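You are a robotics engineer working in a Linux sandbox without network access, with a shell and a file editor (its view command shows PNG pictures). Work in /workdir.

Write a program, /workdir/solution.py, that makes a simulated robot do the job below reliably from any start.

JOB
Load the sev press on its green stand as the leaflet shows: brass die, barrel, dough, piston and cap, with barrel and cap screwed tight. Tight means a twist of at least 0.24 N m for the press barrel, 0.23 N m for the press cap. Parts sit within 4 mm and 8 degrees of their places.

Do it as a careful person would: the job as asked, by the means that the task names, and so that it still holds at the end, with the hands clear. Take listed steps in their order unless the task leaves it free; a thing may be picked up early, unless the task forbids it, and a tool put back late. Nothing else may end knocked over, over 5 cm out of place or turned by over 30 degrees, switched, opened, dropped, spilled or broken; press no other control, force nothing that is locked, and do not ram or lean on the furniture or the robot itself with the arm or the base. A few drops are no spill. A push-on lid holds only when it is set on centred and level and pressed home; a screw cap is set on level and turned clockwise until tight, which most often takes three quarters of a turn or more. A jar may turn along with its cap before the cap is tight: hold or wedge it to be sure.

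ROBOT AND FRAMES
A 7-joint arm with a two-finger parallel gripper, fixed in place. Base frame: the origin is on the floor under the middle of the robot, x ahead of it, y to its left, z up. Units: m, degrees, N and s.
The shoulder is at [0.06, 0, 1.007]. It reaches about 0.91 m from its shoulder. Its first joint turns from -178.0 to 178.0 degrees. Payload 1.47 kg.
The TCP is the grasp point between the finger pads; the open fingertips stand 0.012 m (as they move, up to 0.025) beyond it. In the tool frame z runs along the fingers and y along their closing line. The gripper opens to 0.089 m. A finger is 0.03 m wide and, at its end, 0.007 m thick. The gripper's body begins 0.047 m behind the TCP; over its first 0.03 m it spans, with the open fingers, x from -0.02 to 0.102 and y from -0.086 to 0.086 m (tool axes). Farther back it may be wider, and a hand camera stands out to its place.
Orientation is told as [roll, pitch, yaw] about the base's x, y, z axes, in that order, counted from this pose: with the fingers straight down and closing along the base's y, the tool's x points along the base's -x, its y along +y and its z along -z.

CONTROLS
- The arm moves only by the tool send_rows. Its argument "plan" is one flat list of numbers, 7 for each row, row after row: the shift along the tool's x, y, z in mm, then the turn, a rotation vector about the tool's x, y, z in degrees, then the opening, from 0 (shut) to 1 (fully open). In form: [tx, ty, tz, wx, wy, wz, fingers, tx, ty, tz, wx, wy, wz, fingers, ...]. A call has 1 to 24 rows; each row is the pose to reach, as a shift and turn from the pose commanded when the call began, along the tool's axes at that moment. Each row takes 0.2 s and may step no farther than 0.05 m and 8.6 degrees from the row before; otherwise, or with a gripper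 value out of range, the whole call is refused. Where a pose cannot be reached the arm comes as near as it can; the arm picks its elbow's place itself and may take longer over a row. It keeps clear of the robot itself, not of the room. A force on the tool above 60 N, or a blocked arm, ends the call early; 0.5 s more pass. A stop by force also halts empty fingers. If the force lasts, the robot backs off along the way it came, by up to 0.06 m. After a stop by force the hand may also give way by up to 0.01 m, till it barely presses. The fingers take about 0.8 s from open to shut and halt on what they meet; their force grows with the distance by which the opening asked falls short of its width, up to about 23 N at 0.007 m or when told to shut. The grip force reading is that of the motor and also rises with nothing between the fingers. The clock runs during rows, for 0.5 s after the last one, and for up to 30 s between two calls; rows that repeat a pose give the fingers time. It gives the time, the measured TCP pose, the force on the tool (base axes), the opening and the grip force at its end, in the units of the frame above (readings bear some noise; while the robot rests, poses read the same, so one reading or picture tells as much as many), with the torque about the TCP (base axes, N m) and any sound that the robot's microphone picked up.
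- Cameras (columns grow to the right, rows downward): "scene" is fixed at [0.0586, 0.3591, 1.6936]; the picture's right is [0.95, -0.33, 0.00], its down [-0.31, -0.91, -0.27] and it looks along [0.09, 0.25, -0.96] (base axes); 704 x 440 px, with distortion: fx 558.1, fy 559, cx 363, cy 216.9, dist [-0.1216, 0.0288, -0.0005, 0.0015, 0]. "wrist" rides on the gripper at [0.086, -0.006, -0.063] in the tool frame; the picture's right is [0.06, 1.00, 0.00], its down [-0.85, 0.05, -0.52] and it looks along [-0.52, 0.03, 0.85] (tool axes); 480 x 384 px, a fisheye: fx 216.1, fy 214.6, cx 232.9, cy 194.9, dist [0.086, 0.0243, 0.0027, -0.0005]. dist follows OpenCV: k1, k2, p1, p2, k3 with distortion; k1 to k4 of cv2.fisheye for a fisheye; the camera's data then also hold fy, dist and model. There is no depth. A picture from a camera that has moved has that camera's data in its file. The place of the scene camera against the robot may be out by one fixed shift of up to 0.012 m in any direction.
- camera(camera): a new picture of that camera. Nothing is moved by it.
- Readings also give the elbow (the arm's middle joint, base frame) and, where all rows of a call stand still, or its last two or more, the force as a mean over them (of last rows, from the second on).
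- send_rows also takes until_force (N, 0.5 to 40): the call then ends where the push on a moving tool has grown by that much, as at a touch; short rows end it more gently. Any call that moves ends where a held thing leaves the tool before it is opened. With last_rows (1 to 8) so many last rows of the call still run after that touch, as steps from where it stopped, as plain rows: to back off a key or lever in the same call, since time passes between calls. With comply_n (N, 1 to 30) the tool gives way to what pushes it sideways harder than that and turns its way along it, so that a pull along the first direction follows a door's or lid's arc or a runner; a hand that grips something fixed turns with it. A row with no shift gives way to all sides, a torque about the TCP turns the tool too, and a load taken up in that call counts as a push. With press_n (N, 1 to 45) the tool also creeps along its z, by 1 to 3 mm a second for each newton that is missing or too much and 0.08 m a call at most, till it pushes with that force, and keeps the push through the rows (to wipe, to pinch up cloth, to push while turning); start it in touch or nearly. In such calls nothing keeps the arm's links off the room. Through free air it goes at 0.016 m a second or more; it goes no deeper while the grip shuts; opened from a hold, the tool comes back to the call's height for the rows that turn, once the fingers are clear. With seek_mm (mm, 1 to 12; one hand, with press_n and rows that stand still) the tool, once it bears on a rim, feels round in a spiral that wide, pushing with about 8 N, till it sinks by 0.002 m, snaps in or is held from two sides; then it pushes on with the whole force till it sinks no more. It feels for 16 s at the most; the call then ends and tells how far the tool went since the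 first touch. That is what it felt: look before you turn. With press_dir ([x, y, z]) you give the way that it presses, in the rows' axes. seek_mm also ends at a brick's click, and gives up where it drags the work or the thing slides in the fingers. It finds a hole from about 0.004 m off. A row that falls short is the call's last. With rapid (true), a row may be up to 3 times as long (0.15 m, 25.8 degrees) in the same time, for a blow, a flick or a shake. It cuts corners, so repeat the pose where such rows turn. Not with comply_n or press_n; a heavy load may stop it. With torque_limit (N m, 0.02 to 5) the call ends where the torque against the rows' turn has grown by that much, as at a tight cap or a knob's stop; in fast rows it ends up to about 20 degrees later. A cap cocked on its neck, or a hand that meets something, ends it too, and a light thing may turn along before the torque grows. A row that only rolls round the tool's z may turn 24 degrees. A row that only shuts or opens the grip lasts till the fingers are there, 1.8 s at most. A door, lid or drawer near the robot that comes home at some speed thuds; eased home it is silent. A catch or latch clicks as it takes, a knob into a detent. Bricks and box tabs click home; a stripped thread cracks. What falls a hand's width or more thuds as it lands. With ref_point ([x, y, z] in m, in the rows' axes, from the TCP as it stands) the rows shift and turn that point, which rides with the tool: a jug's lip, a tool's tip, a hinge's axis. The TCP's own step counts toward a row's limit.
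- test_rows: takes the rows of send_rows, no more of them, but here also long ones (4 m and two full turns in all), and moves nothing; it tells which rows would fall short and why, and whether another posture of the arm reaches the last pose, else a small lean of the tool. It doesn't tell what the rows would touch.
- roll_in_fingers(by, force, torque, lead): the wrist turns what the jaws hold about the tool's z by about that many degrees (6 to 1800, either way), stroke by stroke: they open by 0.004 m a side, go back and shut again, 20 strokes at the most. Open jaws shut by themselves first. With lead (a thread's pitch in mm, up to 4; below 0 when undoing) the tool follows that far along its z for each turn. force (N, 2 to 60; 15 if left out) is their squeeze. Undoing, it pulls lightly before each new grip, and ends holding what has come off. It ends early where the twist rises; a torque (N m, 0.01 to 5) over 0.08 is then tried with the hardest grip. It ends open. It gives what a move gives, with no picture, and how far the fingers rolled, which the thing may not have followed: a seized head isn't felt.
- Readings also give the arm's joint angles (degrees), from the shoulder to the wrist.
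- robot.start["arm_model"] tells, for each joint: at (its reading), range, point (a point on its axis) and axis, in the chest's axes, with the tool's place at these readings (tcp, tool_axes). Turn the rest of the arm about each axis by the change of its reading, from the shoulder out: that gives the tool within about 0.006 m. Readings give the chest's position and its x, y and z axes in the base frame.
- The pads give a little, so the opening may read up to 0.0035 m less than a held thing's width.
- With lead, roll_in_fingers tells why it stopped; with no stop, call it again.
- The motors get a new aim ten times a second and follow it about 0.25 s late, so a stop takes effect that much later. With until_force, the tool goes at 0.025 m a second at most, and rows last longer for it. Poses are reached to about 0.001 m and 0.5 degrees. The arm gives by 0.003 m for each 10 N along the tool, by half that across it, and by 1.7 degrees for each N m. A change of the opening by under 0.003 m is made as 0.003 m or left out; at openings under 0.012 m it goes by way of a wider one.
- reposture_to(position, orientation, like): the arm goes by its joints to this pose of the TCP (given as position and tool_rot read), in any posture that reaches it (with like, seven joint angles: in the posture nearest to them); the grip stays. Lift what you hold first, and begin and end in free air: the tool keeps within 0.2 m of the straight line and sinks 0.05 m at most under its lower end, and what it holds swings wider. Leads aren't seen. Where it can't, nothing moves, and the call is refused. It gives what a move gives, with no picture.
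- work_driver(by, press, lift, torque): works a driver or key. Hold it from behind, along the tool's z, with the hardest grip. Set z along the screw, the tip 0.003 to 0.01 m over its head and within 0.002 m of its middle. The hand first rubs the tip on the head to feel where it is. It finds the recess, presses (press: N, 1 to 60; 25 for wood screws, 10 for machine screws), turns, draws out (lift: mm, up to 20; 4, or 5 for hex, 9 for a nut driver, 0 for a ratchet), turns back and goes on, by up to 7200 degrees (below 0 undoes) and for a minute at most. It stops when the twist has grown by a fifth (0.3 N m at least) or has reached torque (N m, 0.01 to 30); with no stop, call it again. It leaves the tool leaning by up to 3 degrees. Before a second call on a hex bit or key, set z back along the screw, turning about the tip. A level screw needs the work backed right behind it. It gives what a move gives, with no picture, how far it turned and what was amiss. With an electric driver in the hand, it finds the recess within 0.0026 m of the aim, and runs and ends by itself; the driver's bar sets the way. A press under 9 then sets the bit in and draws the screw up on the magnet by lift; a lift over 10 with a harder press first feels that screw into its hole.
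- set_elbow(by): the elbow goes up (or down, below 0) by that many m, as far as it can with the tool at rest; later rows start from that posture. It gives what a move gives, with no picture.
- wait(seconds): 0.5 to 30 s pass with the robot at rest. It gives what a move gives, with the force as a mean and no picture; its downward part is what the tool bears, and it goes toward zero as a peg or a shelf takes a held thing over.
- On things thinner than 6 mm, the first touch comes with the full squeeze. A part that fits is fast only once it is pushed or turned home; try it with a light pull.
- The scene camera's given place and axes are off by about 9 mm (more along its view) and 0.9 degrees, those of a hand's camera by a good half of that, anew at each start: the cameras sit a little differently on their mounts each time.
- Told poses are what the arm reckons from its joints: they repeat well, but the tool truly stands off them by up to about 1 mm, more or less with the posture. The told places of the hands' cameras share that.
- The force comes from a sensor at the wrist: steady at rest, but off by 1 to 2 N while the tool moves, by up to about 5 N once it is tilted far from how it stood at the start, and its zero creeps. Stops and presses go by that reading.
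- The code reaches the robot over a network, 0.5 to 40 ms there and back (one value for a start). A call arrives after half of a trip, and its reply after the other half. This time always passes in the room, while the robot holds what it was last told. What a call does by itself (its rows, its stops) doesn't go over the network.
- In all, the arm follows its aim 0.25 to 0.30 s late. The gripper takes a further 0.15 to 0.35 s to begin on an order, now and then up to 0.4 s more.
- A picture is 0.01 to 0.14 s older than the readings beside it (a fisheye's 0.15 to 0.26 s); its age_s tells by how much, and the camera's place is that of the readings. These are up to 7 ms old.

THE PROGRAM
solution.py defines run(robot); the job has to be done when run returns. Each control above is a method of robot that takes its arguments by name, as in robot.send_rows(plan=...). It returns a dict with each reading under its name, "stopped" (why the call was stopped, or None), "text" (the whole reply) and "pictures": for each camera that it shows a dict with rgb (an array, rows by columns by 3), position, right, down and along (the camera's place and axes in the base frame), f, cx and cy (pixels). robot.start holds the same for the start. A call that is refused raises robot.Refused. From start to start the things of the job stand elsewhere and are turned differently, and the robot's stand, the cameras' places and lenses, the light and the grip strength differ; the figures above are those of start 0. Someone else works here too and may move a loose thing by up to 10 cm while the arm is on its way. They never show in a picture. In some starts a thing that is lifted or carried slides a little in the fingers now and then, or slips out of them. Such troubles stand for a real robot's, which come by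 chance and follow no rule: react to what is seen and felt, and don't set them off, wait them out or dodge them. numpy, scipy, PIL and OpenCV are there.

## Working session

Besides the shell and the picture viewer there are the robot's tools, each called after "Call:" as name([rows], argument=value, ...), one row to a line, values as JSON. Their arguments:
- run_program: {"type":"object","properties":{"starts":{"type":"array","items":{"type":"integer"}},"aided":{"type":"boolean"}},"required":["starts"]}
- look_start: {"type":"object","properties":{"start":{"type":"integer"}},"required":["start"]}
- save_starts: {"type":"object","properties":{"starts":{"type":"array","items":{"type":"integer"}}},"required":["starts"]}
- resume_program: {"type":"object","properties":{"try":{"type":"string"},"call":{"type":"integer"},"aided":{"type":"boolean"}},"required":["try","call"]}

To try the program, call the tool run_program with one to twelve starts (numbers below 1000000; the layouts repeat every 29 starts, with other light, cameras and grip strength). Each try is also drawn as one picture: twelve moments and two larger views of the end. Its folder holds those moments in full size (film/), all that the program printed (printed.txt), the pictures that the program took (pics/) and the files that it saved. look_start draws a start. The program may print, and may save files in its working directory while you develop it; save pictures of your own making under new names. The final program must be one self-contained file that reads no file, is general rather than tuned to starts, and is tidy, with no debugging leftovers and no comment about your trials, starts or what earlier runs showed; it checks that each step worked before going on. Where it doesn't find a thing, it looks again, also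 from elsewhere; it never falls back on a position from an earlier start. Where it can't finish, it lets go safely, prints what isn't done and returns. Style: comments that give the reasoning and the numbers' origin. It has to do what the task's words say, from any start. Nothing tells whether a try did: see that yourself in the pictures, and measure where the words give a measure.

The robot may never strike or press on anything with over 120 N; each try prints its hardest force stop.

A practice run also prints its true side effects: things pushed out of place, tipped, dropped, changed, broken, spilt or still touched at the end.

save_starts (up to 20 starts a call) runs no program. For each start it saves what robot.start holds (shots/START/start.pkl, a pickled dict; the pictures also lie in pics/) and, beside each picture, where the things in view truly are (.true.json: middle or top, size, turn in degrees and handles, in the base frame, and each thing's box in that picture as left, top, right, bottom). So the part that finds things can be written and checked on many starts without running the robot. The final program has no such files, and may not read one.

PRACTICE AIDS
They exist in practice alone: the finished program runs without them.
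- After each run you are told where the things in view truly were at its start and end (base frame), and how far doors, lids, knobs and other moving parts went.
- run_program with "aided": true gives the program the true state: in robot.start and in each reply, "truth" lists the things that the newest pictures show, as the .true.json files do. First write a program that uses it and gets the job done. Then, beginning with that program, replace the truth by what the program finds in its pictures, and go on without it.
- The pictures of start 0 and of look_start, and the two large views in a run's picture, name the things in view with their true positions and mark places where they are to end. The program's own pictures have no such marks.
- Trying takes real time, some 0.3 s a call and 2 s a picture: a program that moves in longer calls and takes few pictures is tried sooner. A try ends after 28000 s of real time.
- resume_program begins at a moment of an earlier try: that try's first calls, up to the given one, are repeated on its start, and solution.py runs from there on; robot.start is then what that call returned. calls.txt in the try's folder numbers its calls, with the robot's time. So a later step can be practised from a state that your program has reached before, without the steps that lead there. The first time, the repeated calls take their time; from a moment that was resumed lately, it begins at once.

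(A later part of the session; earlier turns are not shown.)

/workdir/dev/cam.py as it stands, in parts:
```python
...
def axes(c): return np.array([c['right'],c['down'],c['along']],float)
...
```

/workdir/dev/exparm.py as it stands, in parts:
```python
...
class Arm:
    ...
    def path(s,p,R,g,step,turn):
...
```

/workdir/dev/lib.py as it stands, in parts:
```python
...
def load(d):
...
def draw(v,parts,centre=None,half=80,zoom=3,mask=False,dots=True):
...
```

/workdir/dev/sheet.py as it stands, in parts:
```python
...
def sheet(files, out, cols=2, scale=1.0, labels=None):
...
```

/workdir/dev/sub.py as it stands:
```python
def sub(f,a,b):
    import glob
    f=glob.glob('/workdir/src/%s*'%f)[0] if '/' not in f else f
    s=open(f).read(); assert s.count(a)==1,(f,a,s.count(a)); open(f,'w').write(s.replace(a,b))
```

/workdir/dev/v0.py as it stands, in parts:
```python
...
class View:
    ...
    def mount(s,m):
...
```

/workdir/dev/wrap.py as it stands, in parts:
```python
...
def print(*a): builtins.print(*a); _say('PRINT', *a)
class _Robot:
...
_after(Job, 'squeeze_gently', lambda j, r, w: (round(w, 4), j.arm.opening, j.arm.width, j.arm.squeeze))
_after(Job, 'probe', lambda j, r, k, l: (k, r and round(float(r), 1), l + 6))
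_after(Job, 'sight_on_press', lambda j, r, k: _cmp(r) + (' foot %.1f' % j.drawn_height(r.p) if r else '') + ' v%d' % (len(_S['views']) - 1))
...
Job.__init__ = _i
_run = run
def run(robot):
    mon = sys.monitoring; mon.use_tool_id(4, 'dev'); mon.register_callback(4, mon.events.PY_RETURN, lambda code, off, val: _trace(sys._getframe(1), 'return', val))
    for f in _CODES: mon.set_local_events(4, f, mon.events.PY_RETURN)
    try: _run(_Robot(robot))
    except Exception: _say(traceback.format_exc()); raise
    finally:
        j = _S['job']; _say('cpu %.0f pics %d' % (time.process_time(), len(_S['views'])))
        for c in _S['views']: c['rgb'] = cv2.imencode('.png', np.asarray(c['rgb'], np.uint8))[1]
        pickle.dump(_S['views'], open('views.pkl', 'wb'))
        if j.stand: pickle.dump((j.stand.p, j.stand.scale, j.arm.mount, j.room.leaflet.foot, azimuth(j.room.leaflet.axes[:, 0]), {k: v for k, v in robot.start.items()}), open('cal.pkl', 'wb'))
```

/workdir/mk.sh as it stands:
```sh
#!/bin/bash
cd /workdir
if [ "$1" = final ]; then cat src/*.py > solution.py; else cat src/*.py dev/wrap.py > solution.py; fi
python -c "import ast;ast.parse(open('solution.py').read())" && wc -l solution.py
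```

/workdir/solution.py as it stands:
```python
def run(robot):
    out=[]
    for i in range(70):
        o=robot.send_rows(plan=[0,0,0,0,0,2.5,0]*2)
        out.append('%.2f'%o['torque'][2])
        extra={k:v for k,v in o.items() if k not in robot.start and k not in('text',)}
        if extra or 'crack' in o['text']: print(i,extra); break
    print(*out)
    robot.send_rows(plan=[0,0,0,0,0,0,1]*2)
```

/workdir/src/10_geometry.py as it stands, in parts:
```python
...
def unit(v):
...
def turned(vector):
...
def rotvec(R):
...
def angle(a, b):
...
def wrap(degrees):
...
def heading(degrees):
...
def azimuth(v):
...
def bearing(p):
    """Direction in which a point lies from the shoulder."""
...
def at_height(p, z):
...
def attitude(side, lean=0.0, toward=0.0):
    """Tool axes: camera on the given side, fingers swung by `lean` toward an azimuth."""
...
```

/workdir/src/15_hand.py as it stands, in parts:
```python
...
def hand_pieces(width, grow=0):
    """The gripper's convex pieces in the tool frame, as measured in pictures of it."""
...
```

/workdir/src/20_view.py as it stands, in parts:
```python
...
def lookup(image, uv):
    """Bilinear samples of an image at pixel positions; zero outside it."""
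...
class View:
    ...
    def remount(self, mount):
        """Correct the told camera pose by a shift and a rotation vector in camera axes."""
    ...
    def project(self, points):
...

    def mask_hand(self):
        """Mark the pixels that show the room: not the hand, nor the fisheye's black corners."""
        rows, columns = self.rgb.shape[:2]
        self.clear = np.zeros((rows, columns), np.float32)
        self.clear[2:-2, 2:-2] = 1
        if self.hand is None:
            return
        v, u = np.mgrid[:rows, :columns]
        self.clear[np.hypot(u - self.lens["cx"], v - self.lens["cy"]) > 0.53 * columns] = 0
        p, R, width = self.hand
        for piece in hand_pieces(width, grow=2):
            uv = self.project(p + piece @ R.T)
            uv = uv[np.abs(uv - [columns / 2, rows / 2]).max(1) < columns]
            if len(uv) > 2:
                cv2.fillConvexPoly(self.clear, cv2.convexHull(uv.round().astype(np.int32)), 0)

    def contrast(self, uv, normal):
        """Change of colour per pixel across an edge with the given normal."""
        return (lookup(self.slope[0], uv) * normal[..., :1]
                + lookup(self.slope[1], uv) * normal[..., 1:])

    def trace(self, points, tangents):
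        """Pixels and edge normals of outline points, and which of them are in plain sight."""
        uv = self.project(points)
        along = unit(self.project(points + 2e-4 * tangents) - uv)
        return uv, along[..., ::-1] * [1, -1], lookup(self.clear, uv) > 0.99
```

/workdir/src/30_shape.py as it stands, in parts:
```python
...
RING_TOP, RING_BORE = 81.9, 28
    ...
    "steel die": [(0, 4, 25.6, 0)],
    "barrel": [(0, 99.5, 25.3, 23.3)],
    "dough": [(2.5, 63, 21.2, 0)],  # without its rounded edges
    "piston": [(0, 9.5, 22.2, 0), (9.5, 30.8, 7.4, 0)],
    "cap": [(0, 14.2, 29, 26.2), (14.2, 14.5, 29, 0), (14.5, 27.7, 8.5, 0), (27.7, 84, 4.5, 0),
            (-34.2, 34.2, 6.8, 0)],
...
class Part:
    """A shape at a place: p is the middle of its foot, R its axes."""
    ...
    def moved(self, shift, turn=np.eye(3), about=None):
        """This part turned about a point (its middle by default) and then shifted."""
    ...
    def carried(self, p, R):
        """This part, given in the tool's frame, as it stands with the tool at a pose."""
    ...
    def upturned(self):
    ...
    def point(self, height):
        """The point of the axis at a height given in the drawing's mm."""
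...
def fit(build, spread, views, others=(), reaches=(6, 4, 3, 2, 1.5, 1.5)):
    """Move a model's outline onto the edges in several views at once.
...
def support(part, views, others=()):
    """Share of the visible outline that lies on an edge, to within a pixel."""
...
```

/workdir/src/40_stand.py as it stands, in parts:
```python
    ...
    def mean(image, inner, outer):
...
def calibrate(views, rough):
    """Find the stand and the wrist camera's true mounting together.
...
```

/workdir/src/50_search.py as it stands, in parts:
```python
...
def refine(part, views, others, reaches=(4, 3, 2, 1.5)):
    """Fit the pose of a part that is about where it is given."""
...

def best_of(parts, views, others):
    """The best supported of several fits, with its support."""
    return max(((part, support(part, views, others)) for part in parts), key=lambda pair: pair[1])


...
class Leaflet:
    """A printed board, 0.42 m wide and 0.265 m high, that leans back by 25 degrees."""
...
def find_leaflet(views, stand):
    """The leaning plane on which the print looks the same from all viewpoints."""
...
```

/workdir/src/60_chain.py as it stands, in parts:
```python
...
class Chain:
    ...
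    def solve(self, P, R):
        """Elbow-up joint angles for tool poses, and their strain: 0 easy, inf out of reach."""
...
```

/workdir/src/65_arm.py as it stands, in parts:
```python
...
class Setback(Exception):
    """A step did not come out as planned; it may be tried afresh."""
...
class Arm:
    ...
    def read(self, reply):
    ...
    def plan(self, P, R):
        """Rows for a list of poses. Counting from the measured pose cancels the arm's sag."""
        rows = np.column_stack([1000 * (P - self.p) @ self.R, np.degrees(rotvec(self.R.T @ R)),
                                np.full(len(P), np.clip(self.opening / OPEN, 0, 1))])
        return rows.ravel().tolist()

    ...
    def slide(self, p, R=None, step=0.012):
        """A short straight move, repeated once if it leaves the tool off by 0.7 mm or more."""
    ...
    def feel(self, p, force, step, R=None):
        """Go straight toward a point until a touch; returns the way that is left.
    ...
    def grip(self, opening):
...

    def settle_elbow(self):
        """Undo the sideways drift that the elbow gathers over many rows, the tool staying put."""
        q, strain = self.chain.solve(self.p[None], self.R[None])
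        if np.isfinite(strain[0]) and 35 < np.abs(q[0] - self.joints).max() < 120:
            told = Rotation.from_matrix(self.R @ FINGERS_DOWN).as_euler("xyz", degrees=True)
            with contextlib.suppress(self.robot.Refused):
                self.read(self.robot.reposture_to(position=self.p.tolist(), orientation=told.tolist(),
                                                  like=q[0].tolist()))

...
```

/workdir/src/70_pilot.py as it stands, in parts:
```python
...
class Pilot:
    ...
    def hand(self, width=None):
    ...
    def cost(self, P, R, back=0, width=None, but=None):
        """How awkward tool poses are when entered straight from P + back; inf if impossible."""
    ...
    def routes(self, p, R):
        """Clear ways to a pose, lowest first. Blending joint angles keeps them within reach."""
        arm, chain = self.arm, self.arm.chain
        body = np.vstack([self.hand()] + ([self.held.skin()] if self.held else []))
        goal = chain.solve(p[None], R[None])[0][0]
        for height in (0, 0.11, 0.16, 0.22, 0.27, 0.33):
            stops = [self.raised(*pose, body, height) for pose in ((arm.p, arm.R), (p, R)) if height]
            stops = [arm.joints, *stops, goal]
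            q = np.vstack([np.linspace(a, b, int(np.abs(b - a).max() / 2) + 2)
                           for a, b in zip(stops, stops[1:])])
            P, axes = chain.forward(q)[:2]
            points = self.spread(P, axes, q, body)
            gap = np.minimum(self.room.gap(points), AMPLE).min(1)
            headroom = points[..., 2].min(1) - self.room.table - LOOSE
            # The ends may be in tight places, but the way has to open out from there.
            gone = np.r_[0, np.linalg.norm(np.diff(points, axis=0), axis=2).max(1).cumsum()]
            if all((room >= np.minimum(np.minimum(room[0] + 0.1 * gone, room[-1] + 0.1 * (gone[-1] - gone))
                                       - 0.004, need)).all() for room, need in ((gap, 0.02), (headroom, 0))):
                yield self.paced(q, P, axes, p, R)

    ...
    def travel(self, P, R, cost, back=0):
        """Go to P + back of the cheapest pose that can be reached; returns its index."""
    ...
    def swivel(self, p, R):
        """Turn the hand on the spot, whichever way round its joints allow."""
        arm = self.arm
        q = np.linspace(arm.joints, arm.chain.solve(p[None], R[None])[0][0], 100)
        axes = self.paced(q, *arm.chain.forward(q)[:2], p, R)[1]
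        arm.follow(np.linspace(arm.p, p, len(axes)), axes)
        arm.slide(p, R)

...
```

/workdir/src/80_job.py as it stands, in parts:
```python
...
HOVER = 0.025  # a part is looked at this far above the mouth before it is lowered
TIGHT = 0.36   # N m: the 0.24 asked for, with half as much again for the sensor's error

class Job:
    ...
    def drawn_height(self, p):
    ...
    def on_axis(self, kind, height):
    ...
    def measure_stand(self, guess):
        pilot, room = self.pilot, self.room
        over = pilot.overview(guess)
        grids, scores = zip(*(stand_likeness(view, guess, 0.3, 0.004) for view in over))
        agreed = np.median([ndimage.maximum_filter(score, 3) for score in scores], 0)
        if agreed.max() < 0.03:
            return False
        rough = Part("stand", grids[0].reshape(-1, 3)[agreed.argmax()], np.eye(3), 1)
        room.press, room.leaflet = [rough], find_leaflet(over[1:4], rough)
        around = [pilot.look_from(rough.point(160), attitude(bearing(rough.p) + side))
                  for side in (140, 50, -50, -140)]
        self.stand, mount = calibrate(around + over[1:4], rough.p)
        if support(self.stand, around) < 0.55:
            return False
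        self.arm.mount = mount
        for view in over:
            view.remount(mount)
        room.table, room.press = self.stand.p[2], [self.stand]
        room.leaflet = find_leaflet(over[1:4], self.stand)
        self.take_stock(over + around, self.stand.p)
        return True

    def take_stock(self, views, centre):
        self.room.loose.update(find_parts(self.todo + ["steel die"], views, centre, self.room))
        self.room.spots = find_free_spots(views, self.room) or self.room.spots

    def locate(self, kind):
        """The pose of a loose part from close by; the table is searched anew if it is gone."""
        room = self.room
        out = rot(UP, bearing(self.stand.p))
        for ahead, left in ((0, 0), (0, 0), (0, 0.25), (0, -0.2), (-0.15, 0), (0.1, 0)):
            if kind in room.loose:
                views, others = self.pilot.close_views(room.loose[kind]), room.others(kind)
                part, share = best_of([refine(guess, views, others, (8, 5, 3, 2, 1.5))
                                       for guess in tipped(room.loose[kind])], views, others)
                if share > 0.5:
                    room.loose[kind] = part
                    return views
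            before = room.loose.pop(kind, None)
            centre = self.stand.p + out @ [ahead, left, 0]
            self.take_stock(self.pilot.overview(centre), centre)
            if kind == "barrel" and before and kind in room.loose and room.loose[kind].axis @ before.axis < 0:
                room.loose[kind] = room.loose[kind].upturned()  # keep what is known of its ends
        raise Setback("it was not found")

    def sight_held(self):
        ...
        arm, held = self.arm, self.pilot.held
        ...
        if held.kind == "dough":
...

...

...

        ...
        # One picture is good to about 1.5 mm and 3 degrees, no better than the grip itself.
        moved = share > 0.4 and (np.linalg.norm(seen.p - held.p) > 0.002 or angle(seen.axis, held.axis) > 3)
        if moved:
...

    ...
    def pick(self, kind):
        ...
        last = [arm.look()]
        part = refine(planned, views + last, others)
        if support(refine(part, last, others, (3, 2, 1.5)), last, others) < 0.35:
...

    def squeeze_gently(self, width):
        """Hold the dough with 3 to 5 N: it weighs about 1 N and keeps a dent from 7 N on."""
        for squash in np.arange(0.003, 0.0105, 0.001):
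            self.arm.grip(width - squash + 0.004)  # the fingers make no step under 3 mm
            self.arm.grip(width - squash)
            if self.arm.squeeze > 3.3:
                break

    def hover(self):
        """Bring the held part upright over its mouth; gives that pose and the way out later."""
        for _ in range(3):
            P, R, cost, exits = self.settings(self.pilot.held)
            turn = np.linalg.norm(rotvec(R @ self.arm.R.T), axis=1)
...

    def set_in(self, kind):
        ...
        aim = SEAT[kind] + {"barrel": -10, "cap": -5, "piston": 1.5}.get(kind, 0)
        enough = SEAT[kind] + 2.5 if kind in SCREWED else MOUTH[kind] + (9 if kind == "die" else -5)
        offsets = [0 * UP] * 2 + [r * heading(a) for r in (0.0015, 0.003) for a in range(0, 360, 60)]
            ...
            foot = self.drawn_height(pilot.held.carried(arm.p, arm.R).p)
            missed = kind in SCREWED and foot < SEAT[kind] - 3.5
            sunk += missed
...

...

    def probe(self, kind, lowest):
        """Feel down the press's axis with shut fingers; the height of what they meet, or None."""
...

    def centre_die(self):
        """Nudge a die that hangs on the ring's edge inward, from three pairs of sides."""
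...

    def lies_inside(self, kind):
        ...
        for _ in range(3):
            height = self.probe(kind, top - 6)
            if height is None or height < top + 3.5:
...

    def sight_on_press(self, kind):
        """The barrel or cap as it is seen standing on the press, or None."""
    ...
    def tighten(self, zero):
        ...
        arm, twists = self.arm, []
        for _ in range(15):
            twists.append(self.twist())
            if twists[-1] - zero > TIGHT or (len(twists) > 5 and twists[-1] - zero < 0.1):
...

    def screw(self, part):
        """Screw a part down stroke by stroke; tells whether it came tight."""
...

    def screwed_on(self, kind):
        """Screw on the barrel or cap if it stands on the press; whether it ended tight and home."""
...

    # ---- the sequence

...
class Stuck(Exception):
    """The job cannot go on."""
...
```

View /workdir/pics/a.png

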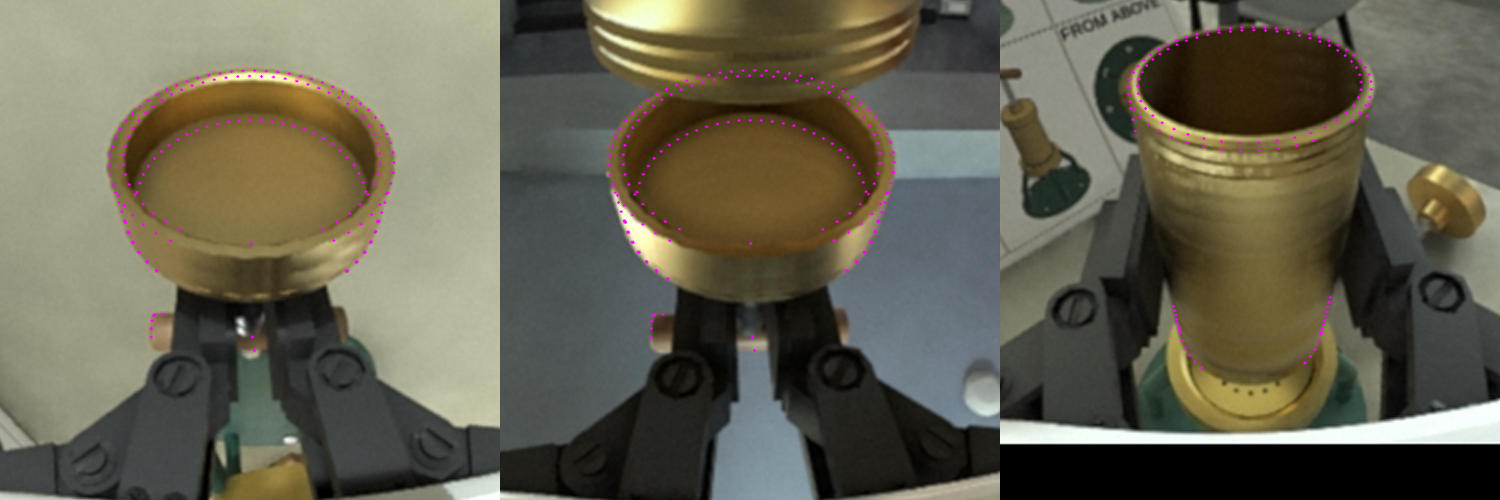

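```bash
cd /workdir && python - <<'E'
import sys; sys.path.insert(0,'dev')
from sub import sub
s=open('src/20_view.py').read()
a=s.index('    def mask_hand')
s=s[:a]+'''    def mask_hand(self):
        """Note how far each pixel sees: not past the hand, nor in the fisheye's black corners."""
        rows, columns = self.rgb.shape[:2]
        self.range = np.zeros((rows, columns), np.float32)
        self.range[2:-2, 2:-2] = 1
        if self.hand is not None:
            p, R, width = self.hand
            for piece in hand_pieces(width, grow=2):
                points = p + piece @ R.T
                uv = self.project(points)
                uv = uv[np.abs(uv - [columns / 2, rows / 2]).max(1) < columns]
                if len(uv) > 2:
                    hull = cv2.convexHull(uv.round().astype(np.int32))
                    nearest = np.linalg.norm(points - self.p, axis=1).min()
                    layer = cv2.fillConvexPoly(np.ones_like(self.range), hull, nearest)
                    self.range = np.minimum(self.range, layer)
            v, u = np.mgrid[:rows, :columns]
            self.range[np.hypot(u - self.lens["cx"], v - self.lens["cy"]) > 0.53 * columns] = 0
        self.clear = np.float32(self.range == 1)
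        self.range = cv2.erode(self.range, None)
'''
open('src/20_view.py','w').write(s)
sub('20','''        return uv, along[..., ::-1] * [1, -1], lookup(self.clear, uv) > 0.99''','''        shown = lookup(self.range, uv) > np.linalg.norm(points - self.p, axis=-1)
        return uv, along[..., ::-1] * [1, -1], shown''')
E
cat > dev/t15.py <<'E'
from lib import *
kind=sys.argv[1]; S=[]
for d in ['017_start7']+['018_start%d'%k for k in range(4)]:
    d='runs/'+d; V,T=load(d); raw=pickle.load(open(d+'/views.pkl','rb')); cal=pickle.load(open(d+'/cal.pkl','rb')); st=Part('stand',cal[0],np.eye(3),cal[1])
    oth=[st]+([Part('barrel',st.point(73.5),np.eye(3),cal[1])] if kind not in('barrel','die') else [])
    I=[i for i,c in enumerate(raw) if c['held'] and c['held'][0]==kind][:2]
    for i in I:
        c=raw[i]; S.append((refine(Part(*c['held']).carried(c['tp'],c['tR']),[V[i]],oth,(12,8,5,3,2)),[V[i]],oth))
    p=S[-2][0].moved(-0.035*UP); W=V[I[0]-3:I[0]]; S.append((refine(p,W,oth),W,oth))
def score():
    return np.mean([support(refine(Part(p.kind,p.p,p.R,p.scale),v,o,(4,2.5,1.5)),v,o) for p,v,o in S])
mk={'cap':(lambda a:[(0,a[0],a[1],a[2]),(a[0],a[3],a[1]-1e-3,0),(a[3],a[4],a[5],0),(a[4],84,4.5,0),(-a[6],a[6],a[7],0)],[12,29,26.2,14.5,27.7,8.5,34.2,6.8]),
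 'barrel':(lambda a:[(0,a[0],a[1],a[2])],[99.5,25.3,23.3]),
 'piston':(lambda a:[(0,a[0],a[1],0),(a[0],a[2],a[3],0)],[9.5,22.2,30.8,7.4])}[kind]
f,a=mk; a=np.array(a,float); TUBES[kind]=f(a); best=score(); print(best)
for st in (0.6,0.3,0.15):
    for i in range(len(a)):
        for sg in (1,-1):
            while True:
                b=a.copy(); b[i]+=sg*st; TUBES[kind]=f(b); s=score()
                if s>best+0.001: a,best=b,s
                else: break
    print(kind,a,round(best,3))
E
(python dev/t15.py cap & (python dev/t15.py barrel; python dev/t15.py piston); wait)
```

```text
Traceback (most recent call last):
  File "<stdin>", line 27, in <module>
  File "/workdir/dev/sub.py", line 4, in sub
    s=open(f).read(); assert s.count(a)==1,(f,a,s.count(a)); open(f,'w').write(s.replace(a,b))
                             ^^^^^^^^^^^^^
AssertionError: ('/workdir/src/20_view.py', '        return uv, along[..., ::-1] * [1, -1], lookup(self.clear, uv) > 0.99', 0)
Traceback (most recent call last):
  File "/workdir/dev/t15.py", line 8, in <module>
    c=raw[i]; S.append((refine(Part(*c['held']).carried(c['tp'],c['tR']),[V[i]],oth,(12,8,5,3,2)),[V[i]],oth))
                        ~~~~~~^^^^^^^^^^^^^^^^^^^^^^^^^^^^^^^^^^^^^^^^^^^^^^^^^^^^^^^^^^^^^^^^^^^
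  File "<string>", line 523, in refine
  File "<string>", line 369, in fit
  File "<string>", line 338, in sighted
AttributeError: 'View' object has no attribute 'trace'
Traceback (most recent call last):
  File "/workdir/dev/t15.py", line 8, in <module>
    c=raw[i]; S.append((refine(Part(*c['held']).carried(c['tp'],c['tR']),[V[i]],oth,(12,8,5,3,2)),[V[i]],oth))
                        ~~~~~~^^^^^^^^^^^^^^^^^^^^^^^^^^^^^^^^^^^^^^^^^^^^^^^^^^^^^^^^^^^^^^^^^^^
  File "<string>", line 523, in refine
  File "<string>", line 369, in fit
  File "<string>", line 338, in sighted
AttributeError: 'View' object has no attribute 'trace'
Traceback (most recent call last):
  File "/workdir/dev/t15.py", line 8, in <module>
    c=raw[i]; S.append((refine(Part(*c['held']).carried(c['tp'],c['tR']),[V[i]],oth,(12,8,5,3,2)),[V[i]],oth))
                        ~~~~~~^^^^^^^^^^^^^^^^^^^^^^^^^^^^^^^^^^^^^^^^^^^^^^^^^^^^^^^^^^^^^^^^^^^
  File "<string>", line 523, in refine
  File "<string>", line 369, in fit
  File "<string>", line 338, in sighted
AttributeError: 'View' object has no attribute 'trace'
```

```bash
cd /workdir && cat >> src/20_view.py <<'E'

    def contrast(self, uv, normal):
        """Change of colour per pixel across an edge with the given normal."""
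        return (lookup(self.slope[0], uv) * normal[..., :1]
                + lookup(self.slope[1], uv) * normal[..., 1:])

    def trace(self, points, tangents):
        """Pixels and edge normals of outline points, and which of them are in plain sight."""
        uv = self.project(points)
        along = unit(self.project(points + 2e-4 * tangents) - uv)
        shown = lookup(self.range, uv) > np.linalg.norm(points - self.p, axis=-1)
        return uv, along[..., ::-1] * [1, -1], shown
E
git init -q 2>/dev/null; git add src dev/*.py >/dev/null 2>&1; git commit -qm a 2>/dev/null
(python dev/t15.py cap & (python dev/t15.py barrel; python dev/t15.py piston); wait) 2>&1 | tail -20
```

```text
0.7332502180080397
barrel [98.9 25.3 24.5] 0.756
barrel [98.9 25.  24.5] 0.766
barrel [99.05 25.   24.5 ] 0.768
0.7977778857792965
piston [ 8.3 22.2 29.6  7.4] 0.83
piston [ 8.  22.2 29.6  7.4] 0.838
piston [ 7.85 22.2  29.6   7.4 ] 0.842
0.6299568903559286
cap [14.4 29.6 24.4 14.5 27.7  9.1 34.2  6.8] 0.731
cap [14.4 29.6 24.7 14.5 27.7  9.1 34.2  6.8] 0.736
cap [14.4  29.6  24.7  14.5  27.7   9.1  34.05  6.95] 0.743
```

```bash
cd /workdir && sed -n '1,/^def score/p' dev/t15.py | head -n -1 > dev/t16.py && cat >> dev/t16.py <<'E'
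TUBES[kind]=eval(sys.argv[2]); ims=[]
for j in eval(sys.argv[3]):
    p,v,o=S[j]; p=refine(Part(p.kind,p.p,p.R,p.scale),v,o,(4,2.5,1.5)); h=75 if len(v)==1 else 45
    ims.append(draw(v[-1],[p],centre=p.point(10 if len(v)==1 else 40),half=h,zoom=225/h)); print(round(support(p,v,o),2),end=' ')
sheet(ims,'pics/a.png',len(ims),1.0)
E
python dev/t16.py cap "[(0,14.4,29.6,24.7),(14.4,14.5,29.6,0),(14.5,27.7,9.1,0),(27.7,84,4.5,0),(-34.1,34.1,6.9,0)]" "0,3,2"
```

```text
0.78 0.81 0.79 
```

View /workdir/pics/a.png

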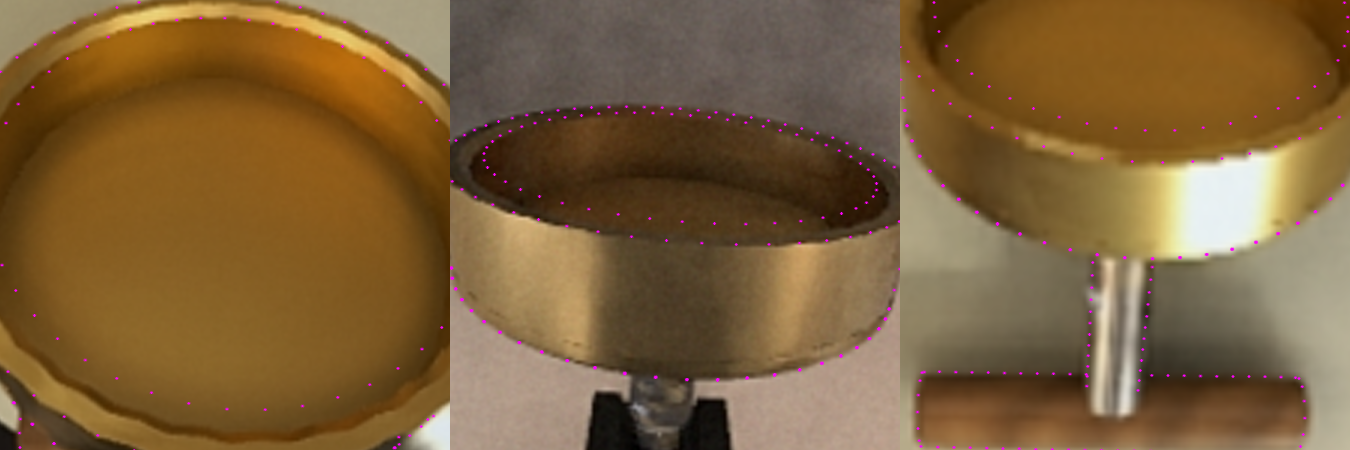

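```bash
cd /workdir && sed -n '1,/^def score/p' dev/t15.py | head -n -1 > dev/t17.py && cat >> dev/t17.py <<'E'
f,a={'cap':(lambda a:[(0,a[0],a[1],a[2]),(a[0],a[3],a[1],0),(a[3],a[4],a[5],0),(a[4],84,a[6],0),(-34.1,34.1,6.9,0)],[11.5,29.5,26.3,14.6,27.7,8.8,4.4]),
 'barrel':(lambda a:[(0,a[0],a[1],a[2])],[99.5,25.3,23.3]),
 'piston':(lambda a:[(0,a[0],a[1],0),(a[0],a[2],a[3],0)],[9,22.2,30.3,7.4])}[kind]
a=np.array(a,float); TUBES[kind]=f(a)
class Q(Part):
    def tubes(s):
        keep=TUBES[kind]; TUBES[kind]=f(s.a); r=list(Part.tubes(s)); TUBES[kind]=keep; return r
out=[]
for p,v,o in S:
    def build(x):
        m=p.moved(x[:3],turned(x[3:6])); q=Q(kind,m.p,m.R,m.scale); q.a=a+x[6:]; return q
    sp=[1.0]*len(a)
    if len(v)==1: sp[1]=0.01
    x=fit(build,[.003]*3+[.1]*3+sp,v,o,(4,3,2,2,1.5)); out.append(np.r_[len(v),a+x[6:]])
out=np.array(out)
for n in (1,3): print(kind,n,np.median(out[out[:,0]==n,1:],0).round(1),out[out[:,0]==n,1:].std(0).round(1))
E
(python dev/t17.py cap & (python dev/t17.py barrel; python dev/t17.py piston); wait) 2>&1 | tail -20
```

```text
barrel 1 [99.5 25.3 23.4] [0.1 0.  0.2]
barrel 3 [99.3 25.4 23.6] [0.2 0.1 0.3]
cap 1 [12.1 29.5 26.8 14.3 27.7  8.8  4.4] [0.8 0.  0.5 0.6 0.  0.1 0.1]
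cap 3 [14.3 29.1 26.2 14.3 27.7  9.4  4.7] [0.7 0.1 1.2 0.6 0.4 0.1 1.1]
piston 1 [ 8.7 22.2 30.1  7.5] [0.3 0.  0.3 0.2]
piston 3 [ 8.  22.2 30.   7.9] [0.3 0.1 0.3 0.1]
```

```bash
cd /workdir && python - <<'E'
import sys; sys.path.insert(0,'dev')
from sub import sub
def block(f,a,b,new):
    import glob; f=glob.glob('src/%s*'%f)[0]; s=open(f).read(); i=s.index(a); j=s.index(b,i); open(f,'w').write(s[:i]+new+s[j:])
sub('30','[(0, 99.5, 25.3, 23.3)]','[(0, 99.5, 25.3, 23.5)]')
sub('30','[(0, 9.5, 22.2, 0), (9.5, 30.8, 7.4, 0)]','[(0.8, 9.3, 22.2, 0), (9.3, 30.8, 7.6, 0)]')
sub('30','[(0, 14.2, 29, 26.2), (14.2, 14.5, 29, 0), (14.5, 27.7, 8.5, 0),','[(0, 12, 29.2, 26.5), (12, 14.3, 29.2, 0), (14.3, 27.7, 9.2, 0),')
sub('65','''        rows = np.column_stack([1000 * (P - self.p) @ self.R, np.degrees(rotvec(self.R.T @ R)),
''','''        turns = np.degrees(rotvec(self.R.T @ R))
        for before, turn in zip(turns, turns[1:]):
            if np.linalg.norm(turn - before) > 180:  # past half a turn: keep counting on
                turn -= 360 * unit(turn)
        rows = np.column_stack([1000 * (P - self.p) @ self.R, turns,
''')
sub('70','''        goal = chain.solve(p[None], R[None])[0][0]
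''','''        start, goal = arm.posture(), chain.solve(p[None], R[None])[0][0]
''')
sub('70','[arm.joints, *stops, goal]','[start, *stops, goal]')
sub('70','np.linspace(arm.joints, arm.chain','np.linspace(arm.posture(), arm.chain')
block('65','    def settle_elbow','            told =','''    def posture(self):
        """The joint angles that the present pose has with the elbow straight up."""
        q, strain = self.chain.solve(self.p[None], self.R[None])
        return q[0] if np.isfinite(strain[0]) and np.abs(q[0] - self.joints).max() < 120 else self.joints

    def settle_elbow(self):
        """Undo the sideways drift that the elbow gathers over many rows, the tool staying put."""
        q = self.posture()
        if np.abs(q - self.joints).max() > 35:
''')
sub('65','like=q[0].tolist()','like=q.tolist()')
sub('50','''def best_of(''','''def square_up(part, views, others):
    """A part within 4 degrees of plumb or level is exactly so; knowing that sharpens the fit."""
    tilt = angle(part.axis, UP)
    off = tilt - 90 * round(tilt / 90)
    if abs(off) > 4 or part.kind == "cap":
        return part
    part = part.moved(0, rot(np.cross(part.axis, UP), off))

    def build(x):
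        return part.moved(x[:3], turned(x[3] * UP))

    return build(fit(build, [0.002, 0.002, 0.002, 0.05], views, others, (3, 2, 1.5)))


def best_of(''')
sub('80','''                    room.loose[kind] = part
                    return views''','''                    room.loose[kind] = square_up(part, views, others)
                    return views''')
sub('80','part = refine(planned, views + last, others)','part = square_up(refine(planned, views + last, others), views + last, others)')
block('80','        self.stand, mount = calibrate','        self.take_stock(over + around','''        self.stand, mount = calibrate(around + over[1:4], rough.p)
        if support(self.stand, around) < 0.55:
            return False
        room.table, room.press = self.stand.p[2], [self.stand]
        room.leaflet = find_leaflet(over[1:4], self.stand)
        # Pictures from above cannot tell a high stand from a low camera; a touch can.
        felt = self.probe(RING_TOP + 5, RING_TOP - 7, 31)
        rise = 0 * UP if felt is None else self.stand.point(felt) - self.stand.point(RING_TOP)
        mount[:3] += around[0].axes @ rise
        self.stand, self.arm.mount = self.stand.moved(rise), mount
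        for view in over + around:
            view.remount(mount)
        room.table, room.press = self.stand.p[2], [self.stand]
''')
block('80','    def squeeze_gently','    def hover','''    def squeeze_gently(self, width):
        """Hold the dough with 2 to 5 N: it weighs 1.4 N and keeps a dent from 7 N on.

        It gives by 1 mm for each 0.5 to 0.8 N. The fingers overshoot on small steps, so
        each squeeze starts from well open.
        """
        self.arm.grip(0.87 * width)
        if self.arm.squeeze < 1.8:
            self.arm.grip(width + 0.008)
            self.arm.grip(0.85 * width)

''')
block('80','    def probe','    def centre_die','''    def probe(self, highest, lowest, radius=0):
        """Feel down with shut fingers, on the press's axis or that far toward the robot.

        Gives the height of what they meet, or None; all sizes are in the drawing's mm.
        """
        arm, out = self.arm, bearing(self.stand.p)
        leans, sides = np.array(list(itertools.product((0, 5, 10), range(-120, 121, 30)))).T
        R = np.array([attitude(out + side, lean, out) for lean, side in zip(leans, sides)])
        over = self.stand.point(highest) + 0.03 * UP - heading(out) * radius * self.stand.scale / 1000
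        P = over - 0.008 * R[:, :, 2]  # leaning fingers fit the barrel best by their middle
        turn = np.linalg.norm(rotvec(R @ arm.R.T), axis=1)
        index = self.pilot.travel(P, R, self.pilot.cost(P, R) + leans / 4 + 0.1 * turn)
        arm.grip(0)
        arm.slide(P[index], R[index])
        below = (self.pilot.hand(0) @ R[index].T)[:, 2].min() * UP
        end = at_height(P[index], self.stand.point(lowest)[2]) - below
        if arm.feel(end + 0.012 * UP, 2, 0.003) < 0.002:
            arm.feel(end, 1.5, 0.0006)
        height = self.drawn_height(arm.p + below) if arm.stopped else None
        arm.slide(P[index], R[index])
        arm.grip(OPEN)
        return height

''')
sub('80','self.probe(kind, top - 6)','self.probe(MOUTH[kind], top - 6)')
block('80','    def screwed_on','    # ---- the sequence','''    def barrel_foot(self):
        """The height of the barrel in the ring, by a touch on its rim."""
        top = self.probe(BARREL_TOP + 10, BARREL_TOP - 3, 24)
        if top is None:
            raise Setback("its rim was not felt")
        return top - BARREL_TOP + HOME["barrel"]

    def screwed_on(self, kind):
        """Screw on the barrel or cap if it stands on the press; whether it ended tight and home."""
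        part = self.sight_on_press(kind)
        if part is None or angle(part.axis, UP) > 6:
            return False
        if kind == "barrel":
            # Its ends look alike, but only one takes the stand's thread; the other sinks in.
            foot = self.barrel_foot()
            part = self.on_axis(kind, foot)
            if foot < HOME[kind] + 2 or not self.screw(part):
                self.room.loose[kind] = part.upturned()
                return False
            part = self.on_axis(kind, self.barrel_foot())
        elif self.screw(part):
            part = self.sight_on_press(kind)
        else:
            return False
        if part is None or self.drawn_height(part.p) > HOME[kind] + 3:
            raise Stuck("it went tight before it was home")
        del self.room.loose[kind]
        self.room.press.append(part)
        return True

''')
sub('80','TIGHT = 0.36   # N m: the 0.24 asked for, with half as much again for the sensor\'s error','TIGHT = 0.4    # N m: the 0.24 asked for, with a wide margin for the sensor\'s error')
sub('80','for _ in range(15):\n            twists','for _ in range(25):\n            twists')
sub('80','angle(seen.axis, held.axis) > 3)','angle(seen.axis, held.axis) > 4)')
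sub('80','''        enough = SEAT[kind] + 2.5 if kind in SCREWED else MOUTH[kind] + (9 if kind == "die" else -5)''','''        enough = MOUTH[kind] + {"die": 9, "barrel": 4, "cap": -1.5}.get(kind, -5)''')
sub('80','foot < SEAT[kind] - 3.5','foot < HOME[kind] + 2')
sub('dev/wrap.py',"lambda j, r, k, l: (k, r and round(float(r), 1), l + 6))","lambda j, r, h, l, *a: (r and round(float(r), 1), l))")
sub('dev/wrap.py',"_run = run\n",'''def _snap(name):
    f = getattr(Job, name)
    def g(self, *a):
        r = self.room; P = lambda p: p and (p.kind, p.p, p.R, p.scale)
        _S.setdefault('snaps', {})[_S['n']] = dict(at=name, todo=list(self.todo), press=[P(p) for p in r.press], loose=[P(p) for p in r.loose.values()], spots=r.spots, mount=self.arm.mount, held=P(self.pilot.held), opening=self.arm.opening, leaflet=(r.leaflet.foot, azimuth(r.leaflet.axes[:, 0])))
        return f(self, *a)
    setattr(Job, name, g)
for _n in ('pick', 'set_in', 'screwed_on'): _snap(_n)
_RESUME = None
def _restore(j):
    s = _RESUME['snap']; r = j.room; j.arm.read(_S['now']); j.todo = s['todo']; r.press = [Part(*p) for p in s['press']]; j.stand = r.press[0]; r.table = j.stand.p[2]
    r.loose = {p[0]: Part(*p) for p in s['loose']}; r.spots = s['spots']; j.arm.mount = s['mount']; j.pilot.held = s['held'] and Part(*s['held']); j.arm.opening = s['opening']; r.leaflet = Leaflet(*s['leaflet'])
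    for name in {'pick': (), 'set_in': ('free_hand', 'pick'), 'screwed_on': ('free_hand', 'pick', 'set_in')}[s['at']]:
        setattr(j, name, lambda *a, name=name: delattr(j, name))
_run = run
''')
sub('dev/wrap.py',"    try: _run(_Robot(robot))","""    robot = _Robot(robot)
    if _RESUME: _S['now'], robot.start, _S['n'], Job.find_stand = robot.start, _RESUME['start'], _RESUME['n'], _restore
    try: _run(robot)""")
E
cat >> dev/sub.py <<'E'
def block(f,a,b,new):
    import glob; f=glob.glob('/workdir/src/%s*'%f)[0]; s=open(f).read(); assert s.count(a)==1,a; i=s.index(a); j=s.index(b,i) if b else len(s); open(f,'w').write(s[:i]+new+s[j:])
E
cat > dev/resume.py <<'E'
# resume.py RUN [CALL]: list snapshots, or build a solution.py that goes on from one
import sys,pickle,base64,os
d='/workdir/runs/'+sys.argv[1]; S=pickle.load(open(d+'/snaps.pkl','rb'))
if len(sys.argv)<3: print([(n,s['at'],s['todo'][0]) for n,s in S.items()]); sys.exit()
st=pickle.load(open(d+'/cal.pkl','rb'))[5]
for p in st['pictures'].values(): p.pop('rgb',None)
os.system('/workdir/mk.sh'); n=int(sys.argv[2])
open('/workdir/solution.py','a').write('import base64\n_RESUME=pickle.loads(base64.b64decode(%r))\n'%base64.b64encode(pickle.dumps(dict(snap=S[n],start=st,n=n)))+(open(sys.argv[3]).read() if len(sys.argv)>3 else ''))
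E
echo "        pickle.dump(_S.get('snaps'), open('snaps.pkl', 'wb'))" >> dev/wrap.py
grep -n "nominal" src/30_shape.py; tail -2 runs/018_start0/calls.txt; ./mk.sh
```

```text
72:            for r, nominal in ((radius, drawn[2]), (bore, drawn[3])):
73:                if nominal == RING_BORE:  # chamfered, so it shows no sharp rim
75:                a = np.linspace(0, 2 * np.pi, int(2 * np.pi * nominal / spacing), endpoint=False)
402 658.8 s send_rows
403 658.8 s camera
1632 solution.py
```

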